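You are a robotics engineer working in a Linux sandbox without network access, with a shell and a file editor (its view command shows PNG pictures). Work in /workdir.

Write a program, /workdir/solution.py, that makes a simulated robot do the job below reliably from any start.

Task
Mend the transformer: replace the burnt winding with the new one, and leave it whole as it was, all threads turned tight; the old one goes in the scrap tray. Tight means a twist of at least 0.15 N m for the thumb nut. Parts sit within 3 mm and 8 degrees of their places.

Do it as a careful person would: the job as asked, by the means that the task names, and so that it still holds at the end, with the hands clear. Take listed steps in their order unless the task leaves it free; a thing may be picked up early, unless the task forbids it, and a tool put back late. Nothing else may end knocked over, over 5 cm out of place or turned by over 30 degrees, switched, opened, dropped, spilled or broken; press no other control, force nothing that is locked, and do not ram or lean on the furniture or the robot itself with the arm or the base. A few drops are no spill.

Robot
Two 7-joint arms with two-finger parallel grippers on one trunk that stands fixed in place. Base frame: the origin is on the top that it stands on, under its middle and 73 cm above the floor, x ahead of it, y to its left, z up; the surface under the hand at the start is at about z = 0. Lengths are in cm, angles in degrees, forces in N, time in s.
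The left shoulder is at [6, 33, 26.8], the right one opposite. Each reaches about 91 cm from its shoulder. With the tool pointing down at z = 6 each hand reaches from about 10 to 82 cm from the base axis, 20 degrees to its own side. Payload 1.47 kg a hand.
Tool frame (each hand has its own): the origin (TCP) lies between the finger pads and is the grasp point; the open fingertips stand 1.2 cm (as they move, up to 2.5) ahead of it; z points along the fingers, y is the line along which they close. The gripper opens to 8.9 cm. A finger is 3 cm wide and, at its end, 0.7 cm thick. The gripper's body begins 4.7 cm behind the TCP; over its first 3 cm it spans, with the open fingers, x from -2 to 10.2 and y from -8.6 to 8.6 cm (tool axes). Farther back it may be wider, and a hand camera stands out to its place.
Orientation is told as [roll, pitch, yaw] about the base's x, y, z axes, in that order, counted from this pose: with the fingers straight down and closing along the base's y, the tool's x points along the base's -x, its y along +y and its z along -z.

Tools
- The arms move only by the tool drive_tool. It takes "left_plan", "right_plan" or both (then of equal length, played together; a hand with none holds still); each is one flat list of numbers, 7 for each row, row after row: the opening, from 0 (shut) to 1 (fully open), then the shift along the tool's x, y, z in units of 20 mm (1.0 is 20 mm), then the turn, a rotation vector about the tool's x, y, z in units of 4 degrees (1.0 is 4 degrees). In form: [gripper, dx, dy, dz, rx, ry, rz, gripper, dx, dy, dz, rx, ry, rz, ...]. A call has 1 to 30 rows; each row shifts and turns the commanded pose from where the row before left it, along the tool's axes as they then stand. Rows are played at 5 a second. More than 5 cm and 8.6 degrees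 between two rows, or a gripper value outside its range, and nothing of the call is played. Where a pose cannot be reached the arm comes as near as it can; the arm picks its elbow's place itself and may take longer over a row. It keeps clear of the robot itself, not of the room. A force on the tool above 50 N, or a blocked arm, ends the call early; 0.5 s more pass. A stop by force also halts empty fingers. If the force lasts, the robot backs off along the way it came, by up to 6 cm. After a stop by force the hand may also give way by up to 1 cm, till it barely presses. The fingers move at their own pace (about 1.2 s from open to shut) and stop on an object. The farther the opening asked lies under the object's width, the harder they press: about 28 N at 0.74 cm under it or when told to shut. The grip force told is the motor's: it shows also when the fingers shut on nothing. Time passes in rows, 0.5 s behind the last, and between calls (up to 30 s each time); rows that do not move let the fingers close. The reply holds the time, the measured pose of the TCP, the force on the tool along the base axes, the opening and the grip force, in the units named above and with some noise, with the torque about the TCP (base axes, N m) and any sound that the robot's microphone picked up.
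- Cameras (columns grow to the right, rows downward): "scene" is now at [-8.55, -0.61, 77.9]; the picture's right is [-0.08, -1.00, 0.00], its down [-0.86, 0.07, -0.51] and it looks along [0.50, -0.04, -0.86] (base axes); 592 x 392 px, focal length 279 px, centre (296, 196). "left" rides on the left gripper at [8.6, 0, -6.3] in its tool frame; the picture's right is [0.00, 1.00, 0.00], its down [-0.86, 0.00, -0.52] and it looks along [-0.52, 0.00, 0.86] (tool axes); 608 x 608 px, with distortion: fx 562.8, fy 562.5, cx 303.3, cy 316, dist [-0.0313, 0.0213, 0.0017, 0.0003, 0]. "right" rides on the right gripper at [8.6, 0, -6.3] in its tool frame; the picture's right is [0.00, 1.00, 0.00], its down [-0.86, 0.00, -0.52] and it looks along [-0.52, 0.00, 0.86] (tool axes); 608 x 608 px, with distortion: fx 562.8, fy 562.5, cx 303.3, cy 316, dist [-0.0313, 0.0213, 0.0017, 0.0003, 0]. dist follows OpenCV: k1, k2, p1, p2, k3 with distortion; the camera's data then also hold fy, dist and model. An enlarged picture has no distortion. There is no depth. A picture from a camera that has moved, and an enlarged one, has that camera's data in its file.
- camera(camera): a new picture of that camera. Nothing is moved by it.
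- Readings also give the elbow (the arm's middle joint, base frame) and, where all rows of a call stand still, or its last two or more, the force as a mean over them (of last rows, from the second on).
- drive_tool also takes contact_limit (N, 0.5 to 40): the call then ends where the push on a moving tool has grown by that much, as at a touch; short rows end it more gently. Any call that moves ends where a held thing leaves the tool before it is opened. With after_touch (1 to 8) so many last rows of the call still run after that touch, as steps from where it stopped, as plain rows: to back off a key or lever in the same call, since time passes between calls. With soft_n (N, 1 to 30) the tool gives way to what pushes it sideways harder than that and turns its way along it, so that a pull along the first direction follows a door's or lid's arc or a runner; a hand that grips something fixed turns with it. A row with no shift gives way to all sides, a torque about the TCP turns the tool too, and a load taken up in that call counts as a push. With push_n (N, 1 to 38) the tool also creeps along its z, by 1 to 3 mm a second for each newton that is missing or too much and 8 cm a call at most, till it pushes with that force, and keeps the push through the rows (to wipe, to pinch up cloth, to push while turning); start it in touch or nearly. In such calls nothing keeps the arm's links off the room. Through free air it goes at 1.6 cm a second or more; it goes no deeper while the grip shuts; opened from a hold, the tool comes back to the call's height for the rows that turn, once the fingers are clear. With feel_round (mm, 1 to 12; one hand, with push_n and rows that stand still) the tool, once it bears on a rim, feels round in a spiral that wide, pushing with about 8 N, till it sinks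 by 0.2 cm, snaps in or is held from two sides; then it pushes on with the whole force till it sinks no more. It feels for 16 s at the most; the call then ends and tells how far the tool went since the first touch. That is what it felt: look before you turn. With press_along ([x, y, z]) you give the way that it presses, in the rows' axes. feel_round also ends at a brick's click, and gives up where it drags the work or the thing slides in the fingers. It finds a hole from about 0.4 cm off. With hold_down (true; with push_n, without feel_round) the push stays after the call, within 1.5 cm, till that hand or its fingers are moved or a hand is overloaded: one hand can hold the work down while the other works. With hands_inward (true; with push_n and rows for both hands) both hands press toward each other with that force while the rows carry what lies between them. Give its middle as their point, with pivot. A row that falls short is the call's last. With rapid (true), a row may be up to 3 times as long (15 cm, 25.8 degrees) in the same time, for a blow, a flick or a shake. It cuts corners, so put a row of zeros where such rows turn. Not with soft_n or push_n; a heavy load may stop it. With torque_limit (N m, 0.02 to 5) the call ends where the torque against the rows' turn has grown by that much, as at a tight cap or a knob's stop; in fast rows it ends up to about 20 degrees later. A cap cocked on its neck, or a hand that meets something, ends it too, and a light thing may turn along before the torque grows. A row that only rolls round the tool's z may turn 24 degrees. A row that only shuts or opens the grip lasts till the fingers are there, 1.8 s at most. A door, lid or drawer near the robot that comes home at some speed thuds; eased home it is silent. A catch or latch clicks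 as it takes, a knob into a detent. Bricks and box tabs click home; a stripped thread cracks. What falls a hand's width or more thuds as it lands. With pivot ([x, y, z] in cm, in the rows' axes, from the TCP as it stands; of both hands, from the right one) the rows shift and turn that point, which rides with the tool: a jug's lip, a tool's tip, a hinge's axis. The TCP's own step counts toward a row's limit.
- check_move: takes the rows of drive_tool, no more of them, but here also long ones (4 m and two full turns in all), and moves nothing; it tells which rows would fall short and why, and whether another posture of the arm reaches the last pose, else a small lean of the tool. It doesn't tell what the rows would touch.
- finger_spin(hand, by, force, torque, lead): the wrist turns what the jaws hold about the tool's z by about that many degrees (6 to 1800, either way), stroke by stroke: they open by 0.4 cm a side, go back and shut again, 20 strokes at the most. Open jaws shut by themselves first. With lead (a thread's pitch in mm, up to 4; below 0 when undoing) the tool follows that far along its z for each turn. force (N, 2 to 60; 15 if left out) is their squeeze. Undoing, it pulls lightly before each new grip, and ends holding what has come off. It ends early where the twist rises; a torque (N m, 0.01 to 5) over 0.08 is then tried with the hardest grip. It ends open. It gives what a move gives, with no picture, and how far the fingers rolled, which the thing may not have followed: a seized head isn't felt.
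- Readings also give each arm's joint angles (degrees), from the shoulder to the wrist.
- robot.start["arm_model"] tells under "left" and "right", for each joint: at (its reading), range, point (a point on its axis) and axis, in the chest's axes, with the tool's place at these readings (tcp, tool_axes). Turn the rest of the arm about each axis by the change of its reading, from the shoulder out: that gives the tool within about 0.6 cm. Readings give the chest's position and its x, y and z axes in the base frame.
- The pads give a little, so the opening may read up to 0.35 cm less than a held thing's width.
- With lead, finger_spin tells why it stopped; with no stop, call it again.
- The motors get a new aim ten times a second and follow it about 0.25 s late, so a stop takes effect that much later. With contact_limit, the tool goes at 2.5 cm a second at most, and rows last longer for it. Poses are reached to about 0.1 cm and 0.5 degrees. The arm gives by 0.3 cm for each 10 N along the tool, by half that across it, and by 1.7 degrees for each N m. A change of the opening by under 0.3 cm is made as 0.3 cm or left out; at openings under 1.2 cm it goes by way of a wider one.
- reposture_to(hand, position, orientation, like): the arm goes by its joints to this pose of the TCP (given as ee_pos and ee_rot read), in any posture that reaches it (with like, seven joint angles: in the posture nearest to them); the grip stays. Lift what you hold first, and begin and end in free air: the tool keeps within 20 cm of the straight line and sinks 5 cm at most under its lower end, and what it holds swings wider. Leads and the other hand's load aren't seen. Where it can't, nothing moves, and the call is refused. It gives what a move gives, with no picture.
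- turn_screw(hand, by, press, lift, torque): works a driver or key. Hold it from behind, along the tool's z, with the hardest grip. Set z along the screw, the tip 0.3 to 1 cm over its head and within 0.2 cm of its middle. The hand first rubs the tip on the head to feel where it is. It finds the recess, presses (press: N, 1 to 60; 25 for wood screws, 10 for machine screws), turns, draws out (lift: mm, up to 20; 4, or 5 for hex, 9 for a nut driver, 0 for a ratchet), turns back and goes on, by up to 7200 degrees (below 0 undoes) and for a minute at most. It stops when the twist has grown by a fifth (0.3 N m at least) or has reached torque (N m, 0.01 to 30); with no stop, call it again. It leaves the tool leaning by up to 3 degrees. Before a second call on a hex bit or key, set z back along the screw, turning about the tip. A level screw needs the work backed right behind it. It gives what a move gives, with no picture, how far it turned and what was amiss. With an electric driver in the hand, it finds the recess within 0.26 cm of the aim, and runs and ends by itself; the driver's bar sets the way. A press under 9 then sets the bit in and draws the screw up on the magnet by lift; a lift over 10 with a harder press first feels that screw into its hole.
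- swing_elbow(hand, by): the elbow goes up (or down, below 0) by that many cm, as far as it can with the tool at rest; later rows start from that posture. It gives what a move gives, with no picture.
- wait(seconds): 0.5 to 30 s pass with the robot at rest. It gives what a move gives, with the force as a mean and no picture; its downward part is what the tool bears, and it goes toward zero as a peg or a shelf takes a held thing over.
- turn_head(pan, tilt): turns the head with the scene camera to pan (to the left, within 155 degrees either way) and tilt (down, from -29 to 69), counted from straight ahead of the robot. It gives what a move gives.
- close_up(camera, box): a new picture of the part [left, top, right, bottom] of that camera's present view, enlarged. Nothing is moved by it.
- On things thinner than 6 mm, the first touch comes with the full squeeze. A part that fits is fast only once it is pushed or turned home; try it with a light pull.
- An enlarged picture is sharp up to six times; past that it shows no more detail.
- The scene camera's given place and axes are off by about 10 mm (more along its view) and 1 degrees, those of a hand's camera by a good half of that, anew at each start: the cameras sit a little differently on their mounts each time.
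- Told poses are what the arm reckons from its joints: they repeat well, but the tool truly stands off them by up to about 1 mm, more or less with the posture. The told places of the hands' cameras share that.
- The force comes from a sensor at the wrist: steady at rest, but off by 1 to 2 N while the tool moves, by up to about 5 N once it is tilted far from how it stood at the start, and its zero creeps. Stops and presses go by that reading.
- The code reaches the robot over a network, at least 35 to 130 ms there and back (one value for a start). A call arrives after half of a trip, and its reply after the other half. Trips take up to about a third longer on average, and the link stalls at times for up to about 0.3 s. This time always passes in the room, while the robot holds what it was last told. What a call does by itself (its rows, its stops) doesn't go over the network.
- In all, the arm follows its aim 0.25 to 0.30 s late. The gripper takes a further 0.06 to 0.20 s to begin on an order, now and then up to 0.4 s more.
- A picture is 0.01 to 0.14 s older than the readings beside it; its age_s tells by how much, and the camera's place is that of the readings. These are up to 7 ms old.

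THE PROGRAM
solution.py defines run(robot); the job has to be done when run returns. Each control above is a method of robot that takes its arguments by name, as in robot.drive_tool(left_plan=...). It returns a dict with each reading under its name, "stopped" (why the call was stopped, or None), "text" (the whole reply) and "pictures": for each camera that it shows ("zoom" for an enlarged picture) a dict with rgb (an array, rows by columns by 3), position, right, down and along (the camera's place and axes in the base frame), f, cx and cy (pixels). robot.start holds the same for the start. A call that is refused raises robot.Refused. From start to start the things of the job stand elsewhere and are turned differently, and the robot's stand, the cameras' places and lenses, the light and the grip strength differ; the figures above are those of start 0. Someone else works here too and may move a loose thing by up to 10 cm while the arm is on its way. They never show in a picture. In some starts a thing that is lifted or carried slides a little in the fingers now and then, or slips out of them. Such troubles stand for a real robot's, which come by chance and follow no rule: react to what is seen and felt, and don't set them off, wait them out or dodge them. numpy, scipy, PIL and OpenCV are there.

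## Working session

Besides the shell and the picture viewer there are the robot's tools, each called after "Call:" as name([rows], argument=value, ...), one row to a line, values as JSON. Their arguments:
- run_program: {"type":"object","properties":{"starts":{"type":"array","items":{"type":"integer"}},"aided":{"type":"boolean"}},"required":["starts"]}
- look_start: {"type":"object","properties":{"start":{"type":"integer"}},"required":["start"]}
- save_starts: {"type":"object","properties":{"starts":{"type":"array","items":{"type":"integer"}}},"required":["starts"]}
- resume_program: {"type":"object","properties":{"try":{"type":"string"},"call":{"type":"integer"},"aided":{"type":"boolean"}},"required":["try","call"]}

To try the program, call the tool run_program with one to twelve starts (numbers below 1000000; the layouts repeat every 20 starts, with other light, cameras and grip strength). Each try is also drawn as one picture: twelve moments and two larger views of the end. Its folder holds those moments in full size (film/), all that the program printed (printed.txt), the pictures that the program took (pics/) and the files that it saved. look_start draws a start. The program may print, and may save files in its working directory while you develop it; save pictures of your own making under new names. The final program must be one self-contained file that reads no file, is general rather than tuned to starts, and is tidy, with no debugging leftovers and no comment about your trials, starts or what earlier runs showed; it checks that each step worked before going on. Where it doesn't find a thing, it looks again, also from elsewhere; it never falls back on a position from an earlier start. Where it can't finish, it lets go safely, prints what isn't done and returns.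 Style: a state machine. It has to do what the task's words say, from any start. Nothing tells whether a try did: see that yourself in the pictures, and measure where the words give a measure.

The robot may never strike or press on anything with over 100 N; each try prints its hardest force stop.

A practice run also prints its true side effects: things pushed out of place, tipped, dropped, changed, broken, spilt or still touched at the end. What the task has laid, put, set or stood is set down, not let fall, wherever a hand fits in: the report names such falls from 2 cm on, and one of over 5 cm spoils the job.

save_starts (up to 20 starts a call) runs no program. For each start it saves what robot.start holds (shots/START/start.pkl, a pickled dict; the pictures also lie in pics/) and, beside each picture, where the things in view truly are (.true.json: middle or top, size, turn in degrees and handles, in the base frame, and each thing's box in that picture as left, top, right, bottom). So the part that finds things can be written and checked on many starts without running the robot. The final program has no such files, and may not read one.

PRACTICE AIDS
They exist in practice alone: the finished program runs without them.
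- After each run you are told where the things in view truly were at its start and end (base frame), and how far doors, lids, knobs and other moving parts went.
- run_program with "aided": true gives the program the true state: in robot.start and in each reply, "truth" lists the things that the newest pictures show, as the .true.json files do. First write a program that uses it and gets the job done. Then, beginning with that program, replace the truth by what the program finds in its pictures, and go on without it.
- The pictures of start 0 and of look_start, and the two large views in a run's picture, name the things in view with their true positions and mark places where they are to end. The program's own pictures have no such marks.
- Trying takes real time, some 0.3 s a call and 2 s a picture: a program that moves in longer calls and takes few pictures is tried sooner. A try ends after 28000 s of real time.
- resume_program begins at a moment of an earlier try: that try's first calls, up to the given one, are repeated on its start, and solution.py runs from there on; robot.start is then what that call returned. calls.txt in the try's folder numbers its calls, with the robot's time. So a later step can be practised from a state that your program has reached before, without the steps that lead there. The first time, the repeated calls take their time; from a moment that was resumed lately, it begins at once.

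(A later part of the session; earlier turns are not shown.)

```bash
cd /workdir && cat dev/src/c_sight.py dev/src/d_hand.py
```

```text
# ---------------------------------------------------------------- pictures

DIRECTIONS = 12
FAINT_EDGE = 0.006
FEWEST_POINTS = 25
# The least and the most warmth, greenness and lightness of each colour, counted from the bench's.
COLOURS = {
    "bench": ((-0.09, -0.03, -1.3), (0.09, 0.03, 0.7)),
    "brown": ((0.7, -0.18, -9.0), (1.9, 0.14, 0.15)),
    "red": ((0.55, -9.0, -9.0), (9.0, -0.15, 9.0)),
    "brass": ((0.7, 0.12, -9.0), (9.0, 9.0, 9.0)),
    "cream": ((0.35, 0.005, -0.9), (1.1, 0.22, 9.0)),
    "silver": ((0.23, -0.06, -0.9), (0.55, 0.04, 9.0)),
    "grey": ((0.17, -0.09, -1.8), (0.7, 0.02, 0.15)),
    "sooty": ((0.3, -0.2, -9.0), (1.3, 0.05, -0.1)),
}
GLINTING = ("brass", "cream", "silver")


def sample(image, pixels):
    flat = np.asarray(pixels, np.float32).reshape(-1, 2)
    grid = np.resize(flat, (len(flat) // 256 + 1, 256, 2))
    values = cv2.remap(image, grid, None, cv2.INTER_LINEAR).reshape(-1, *image.shape[2:])
    return values[:len(flat)].reshape(np.shape(pixels)[:-1] + image.shape[2:])


def patches(mask, width, length):
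    """How well the mask forms a patch of about that size, in pixels, with little of it round about."""
    small = cv2.resize(mask, None, fx=0.25, fy=0.25, interpolation=cv2.INTER_AREA)
    inner, outer = (cv2.GaussianBlur(small, (0, 0), spread) for spread in (width / 20, math.sqrt(width * length) / 5))
    return cv2.resize(cv2.GaussianBlur(np.maximum(inner - 2 * outer, 0), (0, 0), length / 25), mask.shape[::-1])


def commonest_tint(views):
    tints = np.vstack([view.tint[::6, ::6].reshape(-1, 3) for view in views])
    tint = np.median(tints, 0)
    for radius in (0.2, 0.1, 0.05):
        apart = np.linalg.norm(tints[:, :2] - tint[:2], axis=1)
        tint = np.median(tints[apart <= max(radius, apart.min())], 0)
    return tint


@dataclass
class Mount:
    """How the hand camera truly sits, relative to its told place, and how it sees the bench."""
    pose: np.ndarray = field(default_factory=lambda: np.eye(4))
    bench: np.ndarray = field(default_factory=lambda: np.zeros(3))


class View:
    """A picture from the hand camera, freed of distortion, with the tool's pose at the time."""

    def __init__(self, picture, tool, opening, mount):
        self.lens = np.array([[picture["f"], 0, picture["cx"]],
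                              [0, picture.get("fy", picture["f"]), picture["cy"]], [0, 0, 1]])
        rgb = cv2.undistort(np.asarray(picture["rgb"]), self.lens, np.asarray(picture.get("dist", [0.0] * 5)))
        rgb = cv2.GaussianBlur(rgb.astype(np.float32) / 255, (0, 0), 0.9)
        self.size = np.array(rgb.shape[1::-1])
        self.told = shift(*picture["position"])
        axes = np.c_[picture["right"], picture["down"], picture["along"]]
        self.told[:3, :3] = Rotation.from_matrix(axes).as_matrix()
        self.tool, self.mount, self.slack = tool, mount, Mount()
        self.fingers = Body(finger_shape(opening), tool)
        tone = np.sqrt(rgb + 0.02)
        grey = tone.mean(2, keepdims=True)
        tone = grey + 2.0 * (tone - grey)
        self.slopes = [cv2.Sobel(tone, -1, *order, scale=1 / 8) for order in ((1, 0), (0, 1))]
        red, green, blue = np.moveaxis(np.log(rgb + 0.03), 2, 0)
        self.tint = np.dstack([red - blue, green - (red + blue) / 2, (red + green + blue) / 3])
        self.glare = rgb.min(2) > 0.92
        self.masks, self.edge_maps = {}, {}

    @property
    def camera(self):
        return self.told @ self.mount.pose @ self.slack.pose

    def project(self, points):
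        local = carry(inv(self.camera), points)
        return local[..., :2] / np.maximum(local[..., 2:], 1e-3) * np.diag(self.lens)[:2] + self.lens[:2, 2]

    def rays(self, pixels):
        flat = (np.asarray(pixels, float) - self.lens[:2, 2]) / np.diag(self.lens)[:2]
        return np.concatenate([flat, np.ones_like(flat[..., :1])], -1) @ self.camera[:3, :3].T

    def at_height(self, pixels, height):
        eye, rays = self.camera[:3, 3], self.rays(pixels)
        return eye + rays * (height - eye[2]) / np.minimum(rays[..., 2:], -0.05)

    def scale(self, point):
        """Pixels to the cm at that point."""
        return self.lens[0, 0] / np.linalg.norm(point - self.camera[:3, 3])

    def within(self, pixels, border=6):
        return ((pixels > border) & (pixels < self.size - 1 - border)).all(-1)

    def shows(self, points, bodies, margin=-0.02):
        """Which points are in the picture and hidden neither by the bodies nor by the fingers."""
        shown = self.within(self.project(points))
        for body, grown in [(self.fingers, 0.08)] + [(body, margin) for body in bodies]:
            back = inv(body.pose)
            eye = carry(back, self.camera[:3, 3])
            rays = carry(back, points) - eye
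            for prism in body.shape:
                shown[shown] = prism.hit(eye, rays[shown], grown) > 1
        return shown

    def mask(self, colour):
        if colour not in self.masks:
            low, high = (np.add(bound, self.mount.bench) for bound in COLOURS[colour])
            mask = ((self.tint > low) & (self.tint < high)).all(2)
            self.masks[colour] = mask | self.glare if colour in GLINTING else mask
        return self.masks[colour].astype(np.float32)

    def silhouette(self, prism, pose):
        """The pixels that the prism covers, with a small margin."""
        hull = cv2.convexHull(np.clip(self.project(carry(pose, prism.corners)), -1e4, 1e4).astype(np.int32))
        image = cv2.fillConvexPoly(np.zeros(self.glare.shape, np.uint8), hull, 1)
        return cv2.polylines(image, [hull], True, 1, 7) > 0

    def unexplained(self, colour, bodies):
        """Where the picture has that colour although neither the fingers nor the bodies account for it."""
        mask = self.mask(colour)
        for prism in self.fingers.shape:
            mask[self.silhouette(prism, self.tool)] = 0
        for body in bodies:
            for prism in body.shape:
                if prism.colour:
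                    mask[self.silhouette(prism, body.pose) & (self.mask(prism.colour) > 0)] = 0
        return mask

    def likeness(self, body, others):
        """The share of the body's visible faces that has the colour it should."""
        corners = np.clip(self.project(body.corners()), 0, self.size)
        low, high = corners.min(0), corners.max(0)
        pixels = np.mgrid[low[0]:high[0]:40j, low[1]:high[1]:40j].reshape(2, -1).T
        back = inv(body.pose)
        eye, rays = carry(back, self.camera[:3, 3]), self.rays(pixels) @ back[:3, :3].T
        depths = np.array([prism.hit(eye, rays, -0.08) for prism in body.shape])
        met = np.isfinite(depths.min(0))
        met[met] = self.shows(carry(body.pose, eye + rays[met] * depths.min(0)[met, None]), others, 0.1)
        colours = np.array([prism.colour or "" for prism in body.shape])[depths.argmin(0)]
        shares = [sample(self.mask(colour), pixels[met & (colours == colour)])
                  for colour in set(colours[met]) - {""}]
        return float(np.concatenate(shares).mean()) if shares else 0.0

    def strength(self, pixels, normals):
        """How steeply the colour changes along the normals."""
        across, down = (sample(slope, pixels) for slope in self.slopes)
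        nx, ny = normals[..., :1], normals[..., 1:]
        steep = np.linalg.norm(across * nx + down * ny, axis=-1)
        return np.maximum(steep - 0.7 * np.linalg.norm(down * nx - across * ny, axis=-1), 0)

    def edge_map(self, slop):
        """For each direction and each slop-th pixel, how clearly an edge runs that way close by."""
        if slop not in self.edge_maps:
            across, down = self.slopes
            xx, xy, yy = (across ** 2).sum(2), (across * down).sum(2), (down ** 2).sum(2)
            power = np.hypot(xx - yy, 2 * xy)
            clear = power / (power + (2 * FAINT_EDGE) ** 2)
            direction = np.arctan2(2 * xy, xx - yy)
            around = cv2.getStructuringElement(cv2.MORPH_ELLIPSE, (2 * slop + 1,) * 2)
            maps = (clear * np.maximum(np.cos(direction - 2 * math.pi * k / DIRECTIONS), 0) ** 6
                    for k in range(DIRECTIONS))
            self.edge_maps[slop] = np.array(
                [cv2.blur(cv2.dilate(one, around), (slop + 1,) * 2)[::slop, ::slop].copy() for one in maps])
        return self.edge_maps[slop]


class Trace:
    """The edges of a body that a view should show, and where it does show them."""

    def __init__(self, body, view, others):
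        self.body, self.view = body, view
        eye = carry(inv(body.pose), view.camera[:3, 3])
        edges = [(*prism.edges(eye), prism.weight) for prism in body.shape if prism.weight]
        points, directions = (np.vstack([edge[k] for edge in edges]) for k in (0, 1))
        weights = np.concatenate([np.full(len(edge[0]), edge[2]) for edge in edges])
        shown = view.shows(carry(body.pose, points), [body, *others])
        self.points, self.directions, self.weights = points[shown], directions[shown], weights[shown]

    def __len__(self):
        return len(self.points)

    def pixels(self):
        start = self.view.project(carry(self.body.pose, self.points))
        run = self.view.project(carry(self.body.pose, self.points + 0.01 * self.directions)) - start
        return start, run[:, ::-1] * [1, -1] / np.maximum(np.linalg.norm(run, axis=1), 1e-6)[:, None]

    def search(self, spread):
        """For each point, the distance in pixels to the likeliest edge nearby, and its clearness."""
        pixels, normals = self.pixels()
        steps = np.arange(-math.ceil(2 * spread) - 2, math.ceil(2 * spread) + 3.0)
        line = pixels[:, None] + steps[:, None] * normals[:, None]
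        beside = normals[:, None, ::-1] * [1.5, -1.5]
        profile = np.mean([self.view.strength(line + k * beside, normals[:, None]) for k in (-1, 0, 1)], 0)
        before, here, after = profile[:, :-2], profile[:, 1:-1], profile[:, 2:]
        offsets = steps[1:-1] + np.clip(0.5 * (after - before) / (2 * here - before - after + 1e-9), -0.5, 0.5)
        clear = (here >= before) * (here > after) * here ** 2 / (here ** 2 + FAINT_EDGE ** 2)
        merit = clear * np.exp(-0.5 * (offsets / spread) ** 2)
        best = np.arange(len(merit)), merit.argmax(1)
        return offsets[best], merit[best] * self.weights

    def gradients(self):
        """How the edge points move, in pixels along their normals, with the body and with the camera."""
        _, normals = self.pixels()
        relative = inv(self.view.camera) @ self.body.pose
        local = carry(relative, self.points)
        scaled = normals * self.view.lens[0, 0] / local[:, 2:]
        by_camera = np.c_[scaled, -np.sum(scaled * local[:, :2], 1) / local[:, 2]]
        by_body = by_camera @ relative[:3, :3]
        return (np.c_[by_body, np.radians(np.cross(self.points, by_body))],
                -np.c_[by_camera, np.radians(np.cross(local, by_camera))])

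    def scores(self, edges, slop, radius):
        """How well the trace lies on the edge map for each shift within radius, in steps of slop pixels."""
        pixels, normals = (part[::1 + len(self) // 250] for part in self.pixels())
        weights = self.weights[::1 + len(self) // 250]
        steps = np.arange(-radius, radius + 1)
        bins = np.round(np.arctan2(normals[:, 1], normals[:, 0]) * DIRECTIONS / math.pi).astype(int) % DIRECTIONS
        columns, rows = (np.clip(np.round(pixels[:, k, None] / slop).astype(int) + steps, 0, edges.shape[2 - k] - 1)
                         for k in (0, 1))
        found = edges[bins[:, None, None], rows[:, :, None], columns[:, None, :]]
        return np.tensordot((weights / weights.sum()).astype(np.float32), found, 1)

    def support(self):
        """The share of the trace that lies on edges, with all directions counting alike."""
        _, normals = self.pixels()
        found, sought = (np.linalg.det(normals.T * weights @ normals + 0.01 * np.eye(2))
                         for weights in (self.search(1.5)[1], self.weights))
        return math.sqrt(found / sought)


def adjust(traces, freedom, spreads=(4, 3, 2, 1.5, 1.2, 1.0)):
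    """Move bodies and mounts until the traces lie on the pictures' edges.

    freedom lists (body or mount, how far it may plausibly be off in six directions, the axes of these).
    """
    slots = {id(item): slice(6 * k, 6 * k + 6) for k, (item, _, _) in enumerate(freedom)}
    stiffness = np.zeros((6 * len(freedom),) * 2)
    for item, leeway, axes in freedom:
        local = inv(axes) @ item.pose
        to_axes = np.kron(np.eye(2), local[:3, :3])
        to_axes[:3, 3:] = np.radians(np.cross(local[:3, 3], local[:3, :3].T).T)
        stiffness[slots[id(item)], slots[id(item)]] = to_axes.T / np.maximum(leeway, 1e-3) ** 2 @ to_axes
    moved = np.zeros(len(stiffness))
    for spread in spreads:
        matrix, pull = stiffness.copy(), -stiffness @ moved
        for trace in filter(len, traces):
            offsets, merit = trace.search(spread)
            by_body, by_camera = trace.gradients()
            rates = np.zeros((len(trace), len(moved)))
            for item, part in ((trace.body, by_body), (trace.view.mount, by_camera), (trace.view.slack, by_camera)):
                if id(item) in slots:
                    rates[:, slots[id(item)]] = part
            weighted = rates.T * merit * 0.15
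            matrix += weighted @ rates
            pull += weighted @ offsets
        step = np.linalg.solve(matrix, pull)
        moved += step
        for item, _, _ in freedom:
            item.pose = item.pose @ motion(step[slots[id(item)]])


def rating(body, views, others):
    """How well the pictures bear the body out, in edges and in colour, from 0 to 1."""
    traces = [trace for view in views if len(trace := Trace(body, view, others)) >= FEWEST_POINTS]
    merits = [trace.support() * min(1.0, trace.view.likeness(body, others) / 0.6) for trace in traces]
    return float(np.average(merits, weights=list(map(len, traces)))) if traces else 0.0


def evidence(body, views, others):
    """The edges of the body that the pictures show, less those that they fail to show."""
    traces = filter(len, (Trace(body, view, others) for view in views))
    return sum(np.sum(trace.search(1.5)[1] - 0.35 * trace.weights) for trace in traces)


def matches(shape, guesses, reach, views, others=(), rise=0.0, masks=None):
    """The guessed poses, each shifted by up to reach and rise to suit the edges (on the masks), the best first."""
    middle = Body(shape, guesses[0]).corners().mean(0)
    scale = max(view.scale(middle) for view in views)
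    slop = 4 if masks or reach * scale > 40 else 2
    counts = [math.floor(span * scale / slop) for span in (reach, reach, rise)]
    offsets = np.mgrid[tuple(slice(-count, count + 1) for count in counts)].reshape(3, -1).T * slop / scale
    shifts = [(view.project(middle + offsets) - view.project(middle)) / slop for view in views]
    radius = math.ceil(np.abs(shifts).max())
    maps = [view.edge_map(slop) for view in views]
    if masks:
        maps = [edges * (0.3 + 0.7 * cv2.dilate(masks[view], np.ones((11, 11)))[::slop, ::slop])
                for view, edges in zip(views, maps)]
    found = []
    for guess in guesses:
        total, points = np.zeros(len(offsets)), FEWEST_POINTS
        for view, edges, moved in zip(views, maps, shifts):
            if len(trace := Trace(Body(shape, guess), view, others)):
                total += len(trace) * sample(trace.scores(edges, slop, radius), moved + radius)
                points += len(trace)
        found.append((total.max() / points, shift(*offsets[total.argmax()]) @ guess))
    return [pose for _, pose in sorted(found, key=lambda pair: -pair[0])]


def fit(shape, pose, views, others, leeway, axes=None):
    """The pose close by at which the pictures show the shape, and its rating."""
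    body = Body(shape, pose)
    for spreads in ((6, 4, 3, 2), (2, 1.5, 1.2, 1.0)):
        pivot = shift(*body.pose[:3, 3]) if axes is None else axes
        adjust([Trace(body, view, others) for view in views], [(body, leeway, pivot)], spreads)
    return body.pose, rating(body, views, others)


def find_near(shape, guesses, reach, views, others, leeway, axes=None):
    """The pose within reach of one of the guesses at which the pictures show the shape, and its rating."""
    return fit(shape, matches(shape, guesses, reach, views, others)[0], views, others, leeway, axes)


# ---------------------------------------------------------------- the arm

FULL_OPENING = 8.9
WRIST_RANGE = 140.0
NEAREST_REACH, FARTHEST_REACH = 21.5, 58.0
HAND_LENGTH = 22.0
HIGH = 36.0


class Hand:
    """One arm. It keeps track of the commanded pose, which the rows build on."""

    def __init__(self, robot, side, reading):
        self.robot, self.side, self.reading = robot, side, reading
        self.mirror = 1 if side == "right" else -1
        self.shoulder = np.array([6.0, -33.0 * self.mirror, 26.8])
        self.aim, self.opening = self.pose, self.width

    def read(self, name):
        return self.reading[f"{self.side}_{name}"]

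    @property
    def pose(self):
        return shift(*self.read("ee_pos")) @ turn(*self.read("ee_rot")) @ turn(y=180)

    @property
    def width(self):
        return self.read("grip_width")

    @property
    def flipped(self):
        """Whether the wrist has gone over to its other side, from where the arm reaches less."""
        return abs(self.read("joint angles")[4]) > 100

    def azimuth(self, point):
        return math.degrees(math.atan2(point[1] - self.shoulder[1], point[0] - self.shoulder[0]))

    def wrist(self, point, yaw):
        """The wrist angle that this yaw takes at this place; also the yaw for a wrist angle."""
        return wrap(self.azimuth(point) - yaw + 180)

    def wrist_at(self, pose):
        return self.wrist(pose[:3, 3], tool_angles(pose)[0])

    def radius(self, point):
        return float(np.linalg.norm(point[:2] - self.shoulder[:2]))

    def within_radii(self, point, least, most):
        """The nearest point at the same height that lies between these distances from the shoulder."""
        radius = self.radius(point)
        return point + (point - self.shoulder) * (1, 1, 0) * (np.clip(radius, least, most) / radius - 1)

    def rows(self, poses):
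        plan, last = [], self.aim
        for pose in poses:
            step = step_of(inv(last) @ pose)
            plan += [min(1.0, self.opening / FULL_OPENING), *(step[:3] / 2), *(step[3:] / 4)]
            last = pose
        return {f"{self.side}_plan": [float(number) for number in plan]}

    def straight(self, start, goal, stride=4.0):
        step = step_of(inv(start) @ goal)
        count = max(1, math.ceil(np.linalg.norm(step[:3]) / stride),
                    math.ceil(np.linalg.norm(step[3:]) / 8))
        return [start @ motion(step * (k + 1) / count) for k in range(count)]

    def route(self, start, goal):
        """Poses on the way to goal that keep off the shoulder and the wrist within its range."""
        ends = [np.r_[pose[:3, 3], self.wrist_at(pose), tool_angles(pose)[1:]] for pose in (start, goal)]
        nearest = min(NEAREST_REACH, *map(self.radius, ends))
        poses, last = [], start
        for share in np.linspace(0, 1, 121)[1:]:
            *point, wrist, tilt, cant = ends[0] + share * (ends[1] - ends[0])
            point = self.within_radii(np.array(point), nearest, math.inf)
            pose = tool_pose(point, self.wrist(point, wrist), tilt, cant)
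            step = step_of(inv(last) @ pose)
            if np.linalg.norm(step[:3]) > 3.4 or np.linalg.norm(step[3:]) > 5.8:
                poses += self.straight(last, pose, 4.8)
                last = pose
        return poses + self.straight(last, goal)

    def reaches(self, poses):
        if len(poses) > 30:
            poses = [poses[round(k)] for k in np.linspace(0, len(poses) - 1, 30)]
        return "every row is in reach" in self.robot.check_move(**self.rows(poses))["text"]

    def play(self, poses, free=True, **limits):
        """Follow the poses; tells whether the move ran to its end."""
        for first in range(0, len(poses), 30):
            part = poses[first:first + 30]
            path = [self.aim] + part
            self.reading = self.robot.drive_tool(**self.rows(part), **limits)
            self.aim = part[-1]
            if "the measured one" in self.reading["text"]:
                self.aim = self.pose
                return False
            if self.reading["stopped"]:
                along = [p for a, b in zip(path, path[1:]) for p in [a] + self.straight(a, b, 0.04)]
                self.aim = min(along, key=lambda pose: np.linalg.norm(
                    step_of(inv(pose) @ self.pose) * [1, 1, 1, 0.1, 0.1, 0.1]))
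                return False
            if "out of reach" in self.reading["text"]:
                self.aim = self.pose
                raise NoWay("the arm fell short")
            if "push_n" in limits:
                self.aim = shift(*(self.pose - self.aim)[:3, 3]) @ self.aim
            elif free:
                self.aim = self.aim @ motion(0.5 * step_of(inv(self.aim) @ self.pose))
        return True

    def line(self, goal, stride=4.0, rest=0, **limits):
        return self.play(self.straight(self.aim, goal, stride) + [goal] * rest, **limits)

    def rise(self, height, **limits):
        return self.line(raised(self.aim, height), **limits)

    def roll(self, angle, stride=24.0, **limits):
        count = math.ceil(abs(angle) / stride)
        return self.play([self.aim @ turn(z=angle * (k + 1) / count) for k in range(count)], **limits)

    def grip(self, opening):
        self.opening = opening
        self.play([self.aim], free=False)

    def pause(self, seconds):
        self.reading = self.robot.wait(seconds=seconds)

    def draw_in(self):
        """Up and in as far as it goes, so that the arm has room to change its posture."""
        for radius in (math.inf, 30):
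            point = self.within_radii(np.maximum(self.aim[:3, 3], (-math.inf, -math.inf, HIGH + 1)), 0, radius)
            with suppress(NoWay):
                self.line(shift(*point - self.aim[:3, 3]) @ self.aim)

    def reposture(self, goal, swivel=0.0):
        """Go to goal with the elbow up and the wrist unwound; swivel turns the shoulder under it."""
        like = [self.mirror * self.azimuth(goal[:3, 3]) - swivel, 0.0, swivel, 95.0, 0.0, 90.0,
                self.mirror * self.wrist_at(goal)]
        self.reading = self.robot.reposture_to(hand=self.side, position=goal[:3, 3].tolist(),
                                               orientation=angles_of(goal @ turn(y=180)), like=like)
        self.aim = self.pose
        if gap(self.aim, goal) > 2:
            raise Setback(f"the {self.side} arm was held up")
```

```bash
cd /workdir && cat dev/src/e_scene.py
```

```text
# ---------------------------------------------------------------- what is known of the bench

TALLEST = 28.0
GLIMPSED, SEEN, FOUND, WELL_SEEN = 0.45, 0.53, 0.6, 0.73
ON_BENCH = (1.0, 1.0, 0.08, 0.3, 0.3, 5.0)
ON_SEAT = (0.1, 0.1, 0.03, 0.3, 0.3, 1.0)
ANYHOW = (1.0, 1.0, 1.0, 15.0, 15.0, 15.0)


@dataclass(eq=False)
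class Thing:
    name: str
    kind: Kind
    place: str                  # "frame", "loose", "tray", "hand" or "lost"
    seat: tuple = None          # where it belongs on the frame
    pose: np.ndarray = None     # where it is, or was last seen
    thread: float = 0.0         # how far a nut stands above its seat
    tight: bool = False
    stops: list = field(default_factory=list)       # where it has been put down

    @property
    def shape(self):
        return self.kind.shape

    @property
    def body(self):
        return Body(self.shape, self.pose)

    @property
    def middle(self):
        return carry(self.pose, self.kind.middle)

    @property
    def stands(self):
        """Whether it is upright on the bench."""
        return lean(self.pose) < 3 and self.pose[2, 3] < 0.3


def swung(pose, angles):
    return [turned(pose, angle, pose[:3, 3]) for angle in angles]


def attitudes(kind, anyhow):
    """Poses over the origin in which the kind rests on the bench or, if anyhow, all poses about the origin."""
    step = 6 if kind is BAR else 10 if kind.size[0] > 8 else 18
    yaws = range(0, max(180, int(kind.period)), step)
    top = 180 if kind.two_sided else 360
    if not anyhow:
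        return [kind.resting(roll, yaw) for roll in kind.rests if roll % 360 < top
                for yaw in (yaws if kind.period or roll % 180 else (0,))]
    pitches = sorted(range(-54, 55, max(9, step)), key=abs) if kind.period else (0,)
    rolls = range(0, top, {BAR: 45, CORE: 30}.get(kind, 18))
    return [kind.about_middle(*angles) for angles in product(rolls, pitches, yaws)]


def settled(kind, pose):
    """The pose in its plainest form, made exact if it is close to one of rest on the bench."""
    middle = carry(pose, kind.middle)
    if kind.two_sided and pose[2, 2] < 0:
        pose = kind.flipped(pose)
    if not kind.period:
        pose = squared(pose, np.cross(UP, pose[:3, 2]))
    for roll in kind.rests:
        exact = shift(*middle[:2]) @ kind.resting(roll, heading(pose))
        if np.abs(Body(kind.shape, exact).corners() - Body(kind.shape, pose).corners()).max() < 0.33:
            return exact
    return pose


class Scene:
    """The things of the job, and for every other spot of the bench how high something may stand there."""

    def __init__(self):
        self.mount, self.calibrated = Mount(), False
        self.frame, self.tray = Thing("transformer", FRAME, "lost"), Thing("scrap tray", TRAY, "lost")
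        self.burnt = Thing("burnt winding", BURNT_WINDING, "frame", (LEG, 0, 3.4))
        self.new = Thing("new winding", NEW_WINDING, "lost", (LEG, 0, 3.4))
        self.parts = [self.burnt, self.new,
                      Thing("collar", COLLAR, "frame", (LEG, 0, 5.9)),
                      Thing("upper core", CORE, "frame", (0, 0, 5.0)),
                      Thing("clamp bar", BAR, "frame", (0, 0, 8.6)),
                      Thing("first thumb nut", NUT, "frame", (STUD, 0, 9.6)),
                      Thing("second thumb nut", NUT, "frame", (-STUD, 0, 9.6))]
        self.cells = np.mgrid[-25:75.0, -75:55.0, :1].transpose(1, 2, 3, 0)[:, :, 0]
        self.heights = np.full(self.cells.shape[:2], TALLEST)
        self.mirages = []       # poses at which a close look did not show what was expected

    def seat(self, part):
        return self.frame.pose @ shift(*part.seat) @ shift(z=part.thread)

    def assembly(self, without=None):
        """The shape of the frame with the parts that are on it."""
        return FRAME.shape + [prism.moved(np.add(part.seat, (0, 0, part.thread)), 0.5) for part in self.parts
                              if part.place == "frame" and part is not without for prism in part.shape]

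    def bodies(self, without=None):
        bodies = [thing.body for thing in (self.tray, *self.parts)
                  if thing.place in ("loose", "tray", "hand") and thing is not without]
        if self.frame.place == "loose" and self.frame is not without:
            bodies.append(Body(self.assembly(without), self.frame.pose))
        return bodies

    def shape_of(self, thing):
        return self.assembly() if thing is self.frame else thing.shape

    def over_frame(self, points, margin):
        local = carry(inv(self.frame.pose), points)
        return (np.abs(local[..., :2]) < np.add((8.5, 5.5), margin)).all(-1)

    def on_seat(self, part):
        """Whether the part's pose is that of its seat, within 3 mm and 6 degrees."""
        offset = inv(self.seat(part)) @ part.pose
        twist = wrap(heading(offset), part.kind.period) if part.kind.period else 0.0
        return np.abs(offset[:3, 3]).max() < 0.3 and max(lean(offset), abs(twist)) < 6

    def in_tray(self, part):
        local = carry(inv(self.tray.pose), part.middle)
        return bool((np.abs(local) < (*(TRAY.size / 2 - 0.5), 3.3)).all())

    # the map of heights

    def carve(self, view):
        """Nothing stands where the camera looks through to the bare bench."""
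        bare = cv2.erode(cv2.medianBlur(view.mask("bench"), 5), np.ones((5, 5)))
        for height in np.arange(0.0, TALLEST, 1.5):
            pixels = view.project(self.cells + height * UP)
            free = view.within(pixels) & (sample(bare, pixels) > 0.5)
            self.heights[free] = np.minimum(self.heights[free], height)

    def cover(self, points, eye):
        """How deep the lines of sight to the points run under what may stand in their way."""
        rays = (eye - points) / (eye[2] - points[:, 2:])
        depths = np.zeros(len(points))
        for rise in np.arange(0.0, TALLEST, 2.0):
            x, y, z = (points + rise * rays - self.cells[0, 0]).T
            depths = np.maximum(depths, ndimage.map_coordinates(self.heights, (x, y), order=0) - z)
        return depths

    def cells_under(self, points, margin):
        """Which cells lie within margin of the outline round the points."""
        outline = cv2.convexHull(points[:, :2].astype(np.float32))[:, 0].astype(float)
        return Prism(outline, -99, 99).distance(self.cells.reshape(-1, 3)).reshape(self.heights.shape) < margin

    def off_the_walls(self, point):
        """The nearest point over which the hand can turn: a wall may stand wherever the bench is seen to end."""
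        behind = [(-30, -70, 0), (-30, 70, 0)]
        inner = self.cells[self.cells_under(np.vstack([self.cells[self.heights == 0], behind]), -16.0)]
        return inner[np.linalg.norm(inner - point, axis=1).argmin()]

    def explain(self, thing):
        """The bench under a thing that was found holds nothing else."""
        self.heights[self.cells_under(thing.body.corners(), 1.5)] = 0

    def obstacles(self, without=None):
        """Points on all that the gripper has to keep off."""
        cross = ndimage.generate_binary_structure(2, 1)
        heights = ndimage.maximum_filter(self.heights, footprint=cross)
        beside = ndimage.minimum_filter(heights, footprint=cross)
        tops = (self.cells + heights[..., None] * UP)[heights > 0]
        sides = [self.cells[(beside < height) & (height < heights)] + height * UP
                 for height in np.arange(1.0, TALLEST, 2.0)]
        return np.vstack([tops, *sides, *(body.skin(0.6) for body in self.bodies(without))])

    # finding things

    def lose(self, thing):
        """The thing is to be sought anew, with some doubt about the place where it seemed to be."""
        thing.place = "lost"
        self.mirages.append(thing.pose)

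    def confirm(self, thing, views, reach=0.8):
        """Look for the thing close to where it should be, and put its pose right."""
        start = level(thing.pose) if thing in (self.frame, self.tray) else thing.pose
        guesses = swung(start, (0, -5, 5) if thing.kind.period else (0,))
        pose, merit = find_near(self.shape_of(thing), guesses, reach, views, self.bodies(thing), ON_BENCH)
        if merit > SEEN:
            thing.pose = pose
        return merit > SEEN

    def intrudes(self, thing, pose, depth):
        """Whether at that pose the thing would be that deep in the bench or in another thing."""
        skin = Body(thing.shape, pose).skin(0.7)
        return skin[:, 2].min() < -depth or any(np.mean(other.distance(skin) < 0.1 - depth / 2) > 0.08
                                                for other in self.bodies(thing))

    def examine(self, thing, pose, views):
        """The pose close by that suits the views best, and its rating."""
        kind, shape, others = thing.kind, self.shape_of(thing), self.bodies(thing)
        if not self.calibrated:
            return fit(shape, pose, views, others, (1, 1, 1, 1, 1, 5))
        if not thing.seat or len(views) < 2:
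            pose, merit = fit(shape, pose, views, others, ON_BENCH)
            return pose, merit * (0.8 if len(views) < 2 else 1.0)
        pose, _ = fit(shape, pose, views, others, ANYHOW, shift(*carry(pose, kind.middle)))
        starts = [pose, kind.flipped(pose)] if kind is NUT else [pose]
        if kind is BAR:
            starts += matches(shape, [pose @ shift(x) for x in (0, -3, 3)], 2.0, views, others)[:1]
        pose, merit = max((fit(shape, start, views, others, ANYHOW, shift(*carry(start, kind.middle)))
                           for start in starts), key=lambda pair: evidence(Body(shape, pair[0]), views, others))
        return settled(kind, pose), 0.0 if self.intrudes(thing, pose, 0.4) else merit

    def spots(self, thing, masks):
        """The points at which the views agree best on a patch of the thing's colour."""
        kind = thing.kind
        near_bare = ndimage.minimum_filter(self.heights, 5 + int(kind.size[1])) == 0
        floor = self.cells[near_bare] if self.calibrated else self.cells.reshape(-1, 3)
        points = floor + kind.middle[2] * UP
        if thing.seat and thing.pose is not None:
            over = floor[self.over_frame(floor, 3.0)]
            points = np.vstack([floor + 0.8 * UP, floor + 2.0 * UP, *(over + z * UP for z in range(3, 12))])
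        votes, voters = np.zeros(len(points)), np.full(len(points), 2.0)
        for view, mask in masks.items():
            size = np.sort(kind.size) * view.scale(view.at_height(view.size / 2, 2.0))
            shown = view.shows(points, [])
            doubt = 0.0 if thing.pose is None else self.cover(points[shown], view.camera[:3, 3]) / 3
            votes[shown] += sample(patches(mask, *size), view.project(points[shown])) / (1 + doubt)
            voters += shown
        votes /= voters
        spots = []
        while len(spots) < 8 and votes.max() > 0.003:
            spots.append(points[votes.argmax()])
            votes[np.linalg.norm(points - spots[-1], axis=1) < 2 + kind.size[0] / 4] = 0
        return spots

    def poses_at(self, thing, spot, masks, anyhow):
        """(pose, rating) for the ways in which the thing may lie at the spot."""
        kind = thing.kind
        views = [view for view in masks if view.shows(spot[None], [])[0]]
        views = sorted(views, key=lambda view: np.abs(view.project(spot) - view.size / 2).max())
        views = views[:4 if self.calibrated else 1]
        if len(views) < 1 + anyhow:
            return []
        guesses = [shift(*spot[:2 + anyhow]) @ pose for pose in attitudes(kind, anyhow)]
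        poses = matches(self.shape_of(thing), guesses, 0.25 * kind.size.max() + 1.2, views,
                        rise=1.8 * anyhow, masks=masks if thing.seat else None)
        poses = (pose for pose in poses[:150] if not self.intrudes(thing, pose, 0.9))
        return [self.examine(thing, pose, views) for pose in islice(poses, 8 if anyhow else 2)]

    def candidates(self, thing, views):
        """(pose, rating) wherever the views seem to show the thing, the likeliest first."""
        masks = {view: view.unexplained(thing.shape[0].colour, self.bodies(thing)) for view in views}
        spots, found = self.spots(thing, masks), []
        trials = [(spot, False) for spot in spots if spot[2] < 4]
        if thing.seat and thing.pose is not None:
            found.append(self.examine(thing, raised(self.seat(thing), THREAD * (thing.kind is NUT)), views))
            trials += [(spot, True) for spot in spots[:5]]
        for spot, anyhow in trials:
            if self.calibrated and any(merit > WELL_SEEN for _, merit in found):
                break
            found += self.poses_at(thing, spot, masks, anyhow)
        return sorted((pair for pair in found if pair[1] > GLIMPSED), key=lambda pair: -pair[1])

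    def calibrate(self, views):
        """Work out the camera's mount and the frame's pose from views all round the frame."""
        frame = Body(self.assembly(), level(self.frame.pose))
        marks = np.array([[x, y, z] for x in (-7, 7) for y, z in ((-4, 2), (4, 2), (0, 10))], float)
        sightings = []
        for view in views:
            pose, merit = find_near(frame.shape, swung(frame.pose, (0, -4, 4)), 4.0, [view], [], (1, 1, 1, 2, 2, 3))
            if merit > SEEN:
                sightings.append((view, view.project(carry(pose, marks))))
        if len(sightings) < 5:
            raise Setback("the transformer is not seen from enough sides")
        start = frame.pose

        def misfit(values):
            self.mount.pose, frame.pose = motion(values[:6]), start @ shift(*values[6:8]) @ turn(z=values[8])
            return np.concatenate([values[:6], *((view.project(carry(frame.pose, marks)) - pixels).ravel()
                                                 for view, pixels in sightings)])

        misfit(least_squares(misfit, np.zeros(9), loss="soft_l1").x)
        views = [view for view, _ in sightings]
        for spreads in ((3, 2), (1.5, 1.2, 1.0, 1.0)):
            adjust([Trace(frame, view, []) for view in views],
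                   [(self.mount, [0.5] * 6, self.mount.pose), (frame, (1, 1, 0, 0, 0, 2), frame.pose),
                    *((view.slack, [0.05] * 6, view.slack.pose) for view in views)], spreads)
        if rating(frame, views, []) < 0.65:
            raise Setback("the views of the transformer do not agree")
        self.frame.pose, self.frame.place, self.calibrated = frame.pose, "loose", True
```

```bash
cd /workdir && cat dev/src/f_moves.py
```

```text
# ---------------------------------------------------------------- ways to take and to put down

FINGER_PLAY, NARROW_PLAY = 1.3, 0.7
TILTS = (0, -10, -20, -29, 15, 30, 45, 60)
STEEPEST_CANT = 42.0
QUARTER_TURN = 300      # the cost of a part that is put down a quarter turn off upright


@dataclass
class Option:
    """A pose for the tool, what speaks against it, and the width of the part between the fingers."""
    cost: float
    pose: np.ndarray
    width: float
    play: float = FINGER_PLAY
    then: "Option" = None       # a grasp that has to follow

    @property
    def steps(self):
        return [self.then, self] if self.then else [self]

    @property
    def opening(self):
        return self.width + self.play


def strain(tilt, cant):
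    return 9 * math.sqrt(abs(tilt) + 1) + 1.5 * abs(cant)


def upright_grasp(part, yaw):
    pinch = part.kind.pinches[0]
    return tool_pose(carry(part.pose, pinch.middle), yaw) @ shift(z=pinch.depth - fingertip(pinch.width))


def plain_grasps(part):
    return [Option(0.0, upright_grasp(part, heading(part.pose) + spin), part.kind.width)
            for spin in range(0, 360, part.kind.period or 15)]


def all_grasps(part):
    """The ways to pinch a part, however it lies."""
    for pinch, sign in product(part.kind.pinches, (1, -1)):
        yaw, cant = yaw_and_cant(sign * part.pose[:3, :3] @ pinch.across)
        depths = [pinch.depth, *(depth for depth in (0.35, 0.22, 0.1) if depth < pinch.depth)]
        for tilt in TILTS if abs(cant) < STEEPEST_CANT else ():
            centred = tool_pose(carry(part.pose, pinch.middle), yaw, tilt, cant)
            for aside, depth in product((0, -0.7, 0.7, -1.25, 1.25), depths):
                pose = centred @ shift(aside, 0, depth - fingertip(pinch.width))
                cost = strain(tilt, cant) + 8 * abs(pinch.middle[0]) + 20 * abs(aside) + 10 * (pinch.depth / depth)
                if min(headroom(pose, pinch.width), headroom(pose, pinch.width + FINGER_PLAY)) > 0:
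                    yield from (Option(cost, pose, pinch.width), Option(cost + 15, pose, pinch.width, NARROW_PLAY))


def placements(kind, in_hand, width, urge):
    """(cost, the tool's pose, the part's roll) for putting it on the origin; a quarter turn off upright costs urge."""
    back = inv(in_hand)
    hanging = tool_pose((0, 0, 0), 0)
    yield 10 * urge + 500, raised(hanging, -Body(kind.shape, hanging @ in_hand).lowest()), 0
    for roll, unsettled, pose in kind.landings:
        tool = pose @ back
        _, tilt, cant = tool_angles(tool)
        if min(TILTS) - 3 < tilt < max(TILTS) + 3 and abs(cant) < STEEPEST_CANT:
            fall = max(0.0, -headroom(tool, width))
            if fall < 0.3:
                yield urge * kind.off_upright(roll) / 90 + strain(tilt, cant) + 3 * unsettled + 200 * fall, tool, roll


def held_pose(part, tool):
    """The part's pose in the tool's frame; a round one has its x square to the fingers."""
    in_hand = inv(tool) @ part.pose
    return in_hand if part.kind.period else squared(in_hand, ACROSS if abs(in_hand[1, 2]) < 0.7 else ALONG)


def sits_squarely(kind, in_hand, width):
    """Whether a part that is held so can go onto the frame."""
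    return (abs(width - kind.width) < 0.1 and abs(carry(in_hand, kind.middle)[0]) < 1.2
            and slant(in_hand) < (8 if kind is NUT else 22))


def work_left(part, grasp, urge):
    """The cost of putting the part down from that grasp, and of having to take it anew."""
    in_hand = held_pose(part, grasp.pose)
    cost = min(cost for cost, _, _ in placements(part.kind, in_hand, grasp.width, urge))
    return cost if sits_squarely(part.kind, in_hand, grasp.width) else cost + urge / 3


@lru_cache(None)
def righting_grasps(kind, roll):
    """The few best ways to take up a part that lies on the origin, turned over by roll."""
    part, best = Thing("part", kind, "loose", pose=kind.resting(roll)), {}
    grasps = [replace(grasp, cost=grasp.cost + work_left(part, grasp, QUARTER_TURN))
              for grasp in all_grasps(part) if grasp.play == FINGER_PLAY]
    least = min(grasp.cost for grasp in grasps)
    for grasp in sorted(grasps, key=lambda grasp: grasp.cost):
        if grasp.cost < least + QUARTER_TURN / 3:
            best.setdefault(tuple(np.round(tool_angles(grasp.pose)[1:])), replace(grasp, cost=grasp.cost - least))
    return list(best.values())[:4]


# ---------------------------------------------------------------- moving among the things

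AMPLE_ROOM = 2.0
LEAST_ROOM = 0.2
LOOSE_TOP = 3.6
OVERRUN = 0.6
IN_FINGERS = (0.5, 0.03, 0.2, 0.5, 5.0, 0.5)


def clearance(shape, pose, obstacles):
    body = Body(shape, pose)
    corners = body.corners()
    near = obstacles[((obstacles > corners.min(0) - AMPLE_ROOM) & (obstacles < corners.max(0) + AMPLE_ROOM)).all(1)]
    return float(body.distance(near).min(initial=AMPLE_ROOM))


def room_at(option, obstacles):
    """The room beside the gripper; what lies under the fingertips is no hindrance."""
    floor = Body(finger_shape(option.width), option.pose).lowest() - 0.05
    shape = gripper_shape(option.opening) + WRIST * (slant(option.pose) > 35)
    return clearance(shape, option.pose, obstacles[obstacles[:, 2] > floor])


class Worker:
    """The working hand with its camera: it looks, finds its way and knows what it holds."""

    def __init__(self, robot, scene):
        self.robot, self.scene, self.hand = robot, scene, Hand(robot, "right", robot.start)
        self.held = self.in_hand = self.grasp = None
        self.trusts_grip = True
        self.tare = 0.0         # the upward force as last read in free air
        self.failed_grasps = []

    # finding a way

    @property
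    def sag(self):
        """How much lower than thought the held part may hang."""
        return 1.0 if self.trusts_grip else 1.5 + self.held.kind.size.max() / 2

    def outline(self):
        """The gripper, with a box round what it holds."""
        if not self.held:
            return gripper_shape(self.hand.opening)
        corners = Body(self.held.shape, self.in_hand).corners()
        low, high = corners.min(0), corners.max(0)
        box = Prism(oblong(*(high - low)[:2], *(high + low)[:2] / 2), low[2] - 5, high[2] + self.sag)
        return [*gripper_shape(self.grasp.width), box]

    def path(self, goal):
        """Up, across and down to goal, no higher than need be."""
        hand, shape, obstacles = self.hand, self.outline(), self.scene.obstacles(self.held)
        height = min(hand.aim[2, 3], goal[2, 3])
        while True:
            start, end = (raised(pose, max(0.0, height - pose[2, 3])) for pose in (hand.aim, goal))
            across = hand.route(start, end)
            if height >= HIGH or all(min(Body(shape, pose).lowest(), clearance(shape, pose, obstacles)) > 1.2
                                     for pose in across):
                return [*hand.straight(hand.aim, start), start, *across, end, *hand.straight(end, goal), goal]
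            height = min(HIGH, height + 2)

    def can_go(self, above, pose, obstacles):
        """Whether the arm gets to the pose by way of the one above it."""
        shape = self.outline() if self.held else gripper_shape(self.hand.opening)
        heights = range(0, 24, 3) if slant(pose) > 8 else ()
        return (all(clearance(shape, raised(above, height), obstacles) > 0.3 for height in heights)
                and self.hand.reaches([*self.path(above), pose, raised(pose, -OVERRUN)]))

    def hardship(self, option, obstacles):
        """The cost of a pose that is cramped, awkward for the arm or like one that has failed."""
        hand, pose = self.hand, option.pose
        wrist = hand.wrist_at(pose)
        if abs(wrist) > WRIST_RANGE or (room := room_at(option, obstacles)) < LEAST_ROOM:
            return math.inf
        flange = backed(pose, HAND_LENGTH)
        radius = hand.radius(flange[:3, 3])
        cramped = max(0.0, NEAREST_REACH - radius, (radius - FARTHEST_REACH) / 4)
        swing = abs(wrist - hand.wrist_at(hand.aim)) + abs(wrist) * (1 + slant(pose) / 3)
        failures = sum(2 * alike(pose, failed, 2.0, 20) + (gap(flange, backed(failed, HAND_LENGTH)) < 2.5)
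                       for failed in self.failed_grasps)
        return 15 * (AMPLE_ROOM - room) + 60 * max(0.0, 0.6 - room) + 40 * cramped + swing / 60 + 40 * failures

    def best_of(self, options, part, above, sequel=lambda option: 0.0):
        """The cheapest option that has room and that the arm reaches; sequel gives the cost of what follows it."""
        obstacles, unreached = self.scene.obstacles(part), []

        def in_reach(pose):
            if any(alike(pose, other, 3 + len(unreached) / 6, 9 + len(unreached) / 3) for other in unreached):
                return False
            if not (reached := self.can_go(above(pose), pose, obstacles)):
                unreached.append(pose)
            return reached

        queue = sorted((option.cost, number, False, option) for number, option in enumerate(options))
        while queue and queue[0][0] < math.inf and len(unreached) < 50:
            cost, number, judged, option = heapq.heappop(queue)
            if not judged:
                cost += sum(self.hardship(step, obstacles) for step in option.steps)
                heapq.heappush(queue, (cost + sequel(option) if cost < math.inf else cost, number, True, option))
            elif all(in_reach(step.pose) for step in option.steps):
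                return option
        raise NoWay(f"no way to the place for the {part.name}")

    def drawn_off(self, pose, height):
        """The way out for open fingers: back along them at the frame, elsewhere as steeply up as they can."""
        steep = pose if self.scene.over_frame(pose[:3, 3], 1.0) else pose @ turn(y=-tool_angles(pose)[1])
        return shift(*steep[:3, 2] * max(-12.0, height / steep[2, 2])) @ pose

    def safe_height(self, points):
        """The height at which fingers or a part are clear of all that is under these points."""
        scene = self.scene
        over_frame = scene.frame.pose is not None and scene.over_frame(points, -0.5).any()
        return 1.0 + (STUD_TOP + 0.4 if over_frame else LOOSE_TOP)

    # moving

    def move(self, poses, **limits):
        arrived = self.hand.play(poses, **limits)
        self.check_hold()
        if not arrived:
            raise Setback("the hand met something")

    def travel(self, goal):
        self.move(self.path(goal))

    def nudge(self, goal):
        self.move([*self.hand.straight(self.hand.aim, goal), goal])
        self.tare = self.hand.read("wrist_force")[2]

    def creep(self, goal, limit=6):
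        self.move(self.hand.straight(self.hand.aim, goal, 0.5), contact_limit=limit)

    def touch_down(self, goal, limit):
        """Lower the held part to goal, and on until it bears; tells how high above goal that was."""
        hand = self.hand
        poses = hand.straight(hand.aim, raised(goal, 0.8), 0.5) if hand.aim[2, 3] > goal[2, 3] + 1.3 else [hand.aim]
        hand.play(poses + hand.straight(poses[-1], raised(goal, -OVERRUN), 0.25), contact_limit=limit, free=False)
        self.check_hold()
        return hand.pose[2, 3] - goal[2, 3]

    def withdraw(self):
        """Away until the fingers and their load are clear of what is under them."""
        hand = self.hand
        if not self.held and slant(hand.aim) > 8 and hand.aim[2, 3] < 15:
            hand.line(self.drawn_off(hand.aim, 3.5), stride=1.5)
        corners = Body(self.outline(), hand.aim).corners()
        lowest = corners[:, 2].min()
        height = self.safe_height(np.vstack([corners[corners[:, 2] < lowest + 3], hand.aim[:3, 3]]))
        hand.rise(max(0.5, height - lowest), stride=1.5, rest=1)
        self.check_hold()

    # looking

    def look(self):
        picture = self.robot.camera(camera="right")["pictures"]["right"]
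        view = View(picture, self.hand.pose, self.hand.width, self.scene.mount)
        if self.scene.calibrated:
            self.scene.carve(view)
        if self.held:
            self.held.pose = view.tool @ self.in_hand
        return view

    def look_round(self, point):
        """Views of the point from high up on all sides, the side that takes the least turning first."""
        hand = self.hand
        point = hand.within_radii(self.scene.off_the_walls(point) + (HIGH - 2) * UP, 24, 62)
        if not self.held:
            hand.opening = FULL_OPENING
        for wrist in (-125, -45, 45, 125)[::1 if hand.wrist_at(hand.aim) < 0 else -1]:
            pose = tool_pose(point, hand.wrist(point, wrist), 8) @ shift(x=3.0)
            if abs(hand.wrist_at(pose)) <= WRIST_RANGE and hand.reaches(self.path(pose)):
                self.travel(pose)
                yield self.look()

    def sight(self, thing, view):
        """Put the thing's pose right from the view; one that is not where it was is lost."""
        scene = self.scene
        carrier = scene.frame if thing.place == "frame" else thing
        if not scene.confirm(carrier, [view]):
            scene.lose(carrier)
            raise Setback(f"the {carrier.name} is not where it was")
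        if thing is carrier:
            return True
        pose, merit = fit(thing.shape, scene.seat(thing), [view], scene.bodies(thing), ON_SEAT)
        thing.pose = pose if merit > SEEN else scene.seat(thing)
        return merit > SEEN

    # holding

    def approach(self, part, options, sequel=lambda option: 0.0):
        """Bring the open fingers round the part by the best of the options."""
        above = partial(self.drawn_off, height=max(2.0, self.safe_height(part.body.corners()) - part.body.lowest()))
        self.grasp = grasp = self.best_of(options, part, above, sequel)
        self.hand.opening = grasp.opening
        self.travel(above(grasp.pose))
        for _ in range(3):
            before = part.pose
            self.sight(part, self.look())
            swing = heading(part.pose @ inv(before)) if part.kind.period or lean(before) % 180 > 30 else 0.0
            middle = carry(before, part.kind.middle)
            grasp.pose = shift(*part.middle - middle) @ turned(grasp.pose, swing, middle)
            self.nudge(above(grasp.pose))
            if gap(part.pose, before) < 0.5:
                break
        self.failed_grasps.append(grasp.pose)
        self.creep(grasp.pose)

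    def shut_on(self, part):
        self.hand.grip(0.0)
        if abs(self.hand.width - self.grasp.width) > 0.45:
            raise Setback(f"the fingers did not get the {part.name}")

    def take(self, part, in_hand):
        self.held, self.in_hand, part.place = part, in_hand, "hand"
        self.trusts_grip, self.failed_grasps = True, []

    def check_hold(self):
        """Feel whether the part is still between the fingers."""
        hand, part = self.hand, self.held
        if not part or (abs(hand.width - self.grasp.width) < 0.5 and hand.read("grip_force") > 8):
            return
        hand.pause(1.5)
        if hand.width < 0.5:
            self.held, part.place, part.pose = None, "lost", hand.pose
            raise Setback(f"the {part.name} slipped out")
        if abs(hand.width - self.grasp.width) > 0.5:
            self.grasp.width, self.trusts_grip = hand.width, False
            raise Setback(f"the {part.name} has turned in the fingers")

    def check_grip(self, view):
        """See how the held part sits in the fingers; tells whether it was seen there."""
        part, others = self.held, self.scene.bodies(self.held)
        starts = [part.pose, NUT.flipped(part.pose)] if part.kind is NUT else [part.pose]
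        fits = [find_near(part.shape, [start], 0.5, [view], others, IN_FINGERS, view.tool) for start in starts]
        if max(merit for _, merit in fits) < 0.7:
            slid = [view.tool @ shift(z=depth + 2) @ turn(y=pitch) @ shift(z=-2) @ self.in_hand
                    for depth in (0, -0.6, 0.6, 1.2, 1.8, 2.4) for pitch in range(-40, 41, 8)]
            fits.append(find_near(part.shape, slid, 2.0, [view], others, IN_FINGERS, view.tool))
        pose, merit = max(fits, key=lambda pair: evidence(Body(part.shape, pair[0]), [view], others))
        if merit > SEEN:
            part.pose = pose
            self.in_hand = held_pose(part, view.tool)
        return merit > SEEN

    def holds_squarely(self):
        return self.trusts_grip and sits_squarely(self.held.kind, self.in_hand, self.grasp.width)

    def release(self, place):
        part, self.held = self.held, None
        part.place, part.pose = place, self.hand.pose @ self.in_hand
        self.hand.grip(self.grasp.opening)
```

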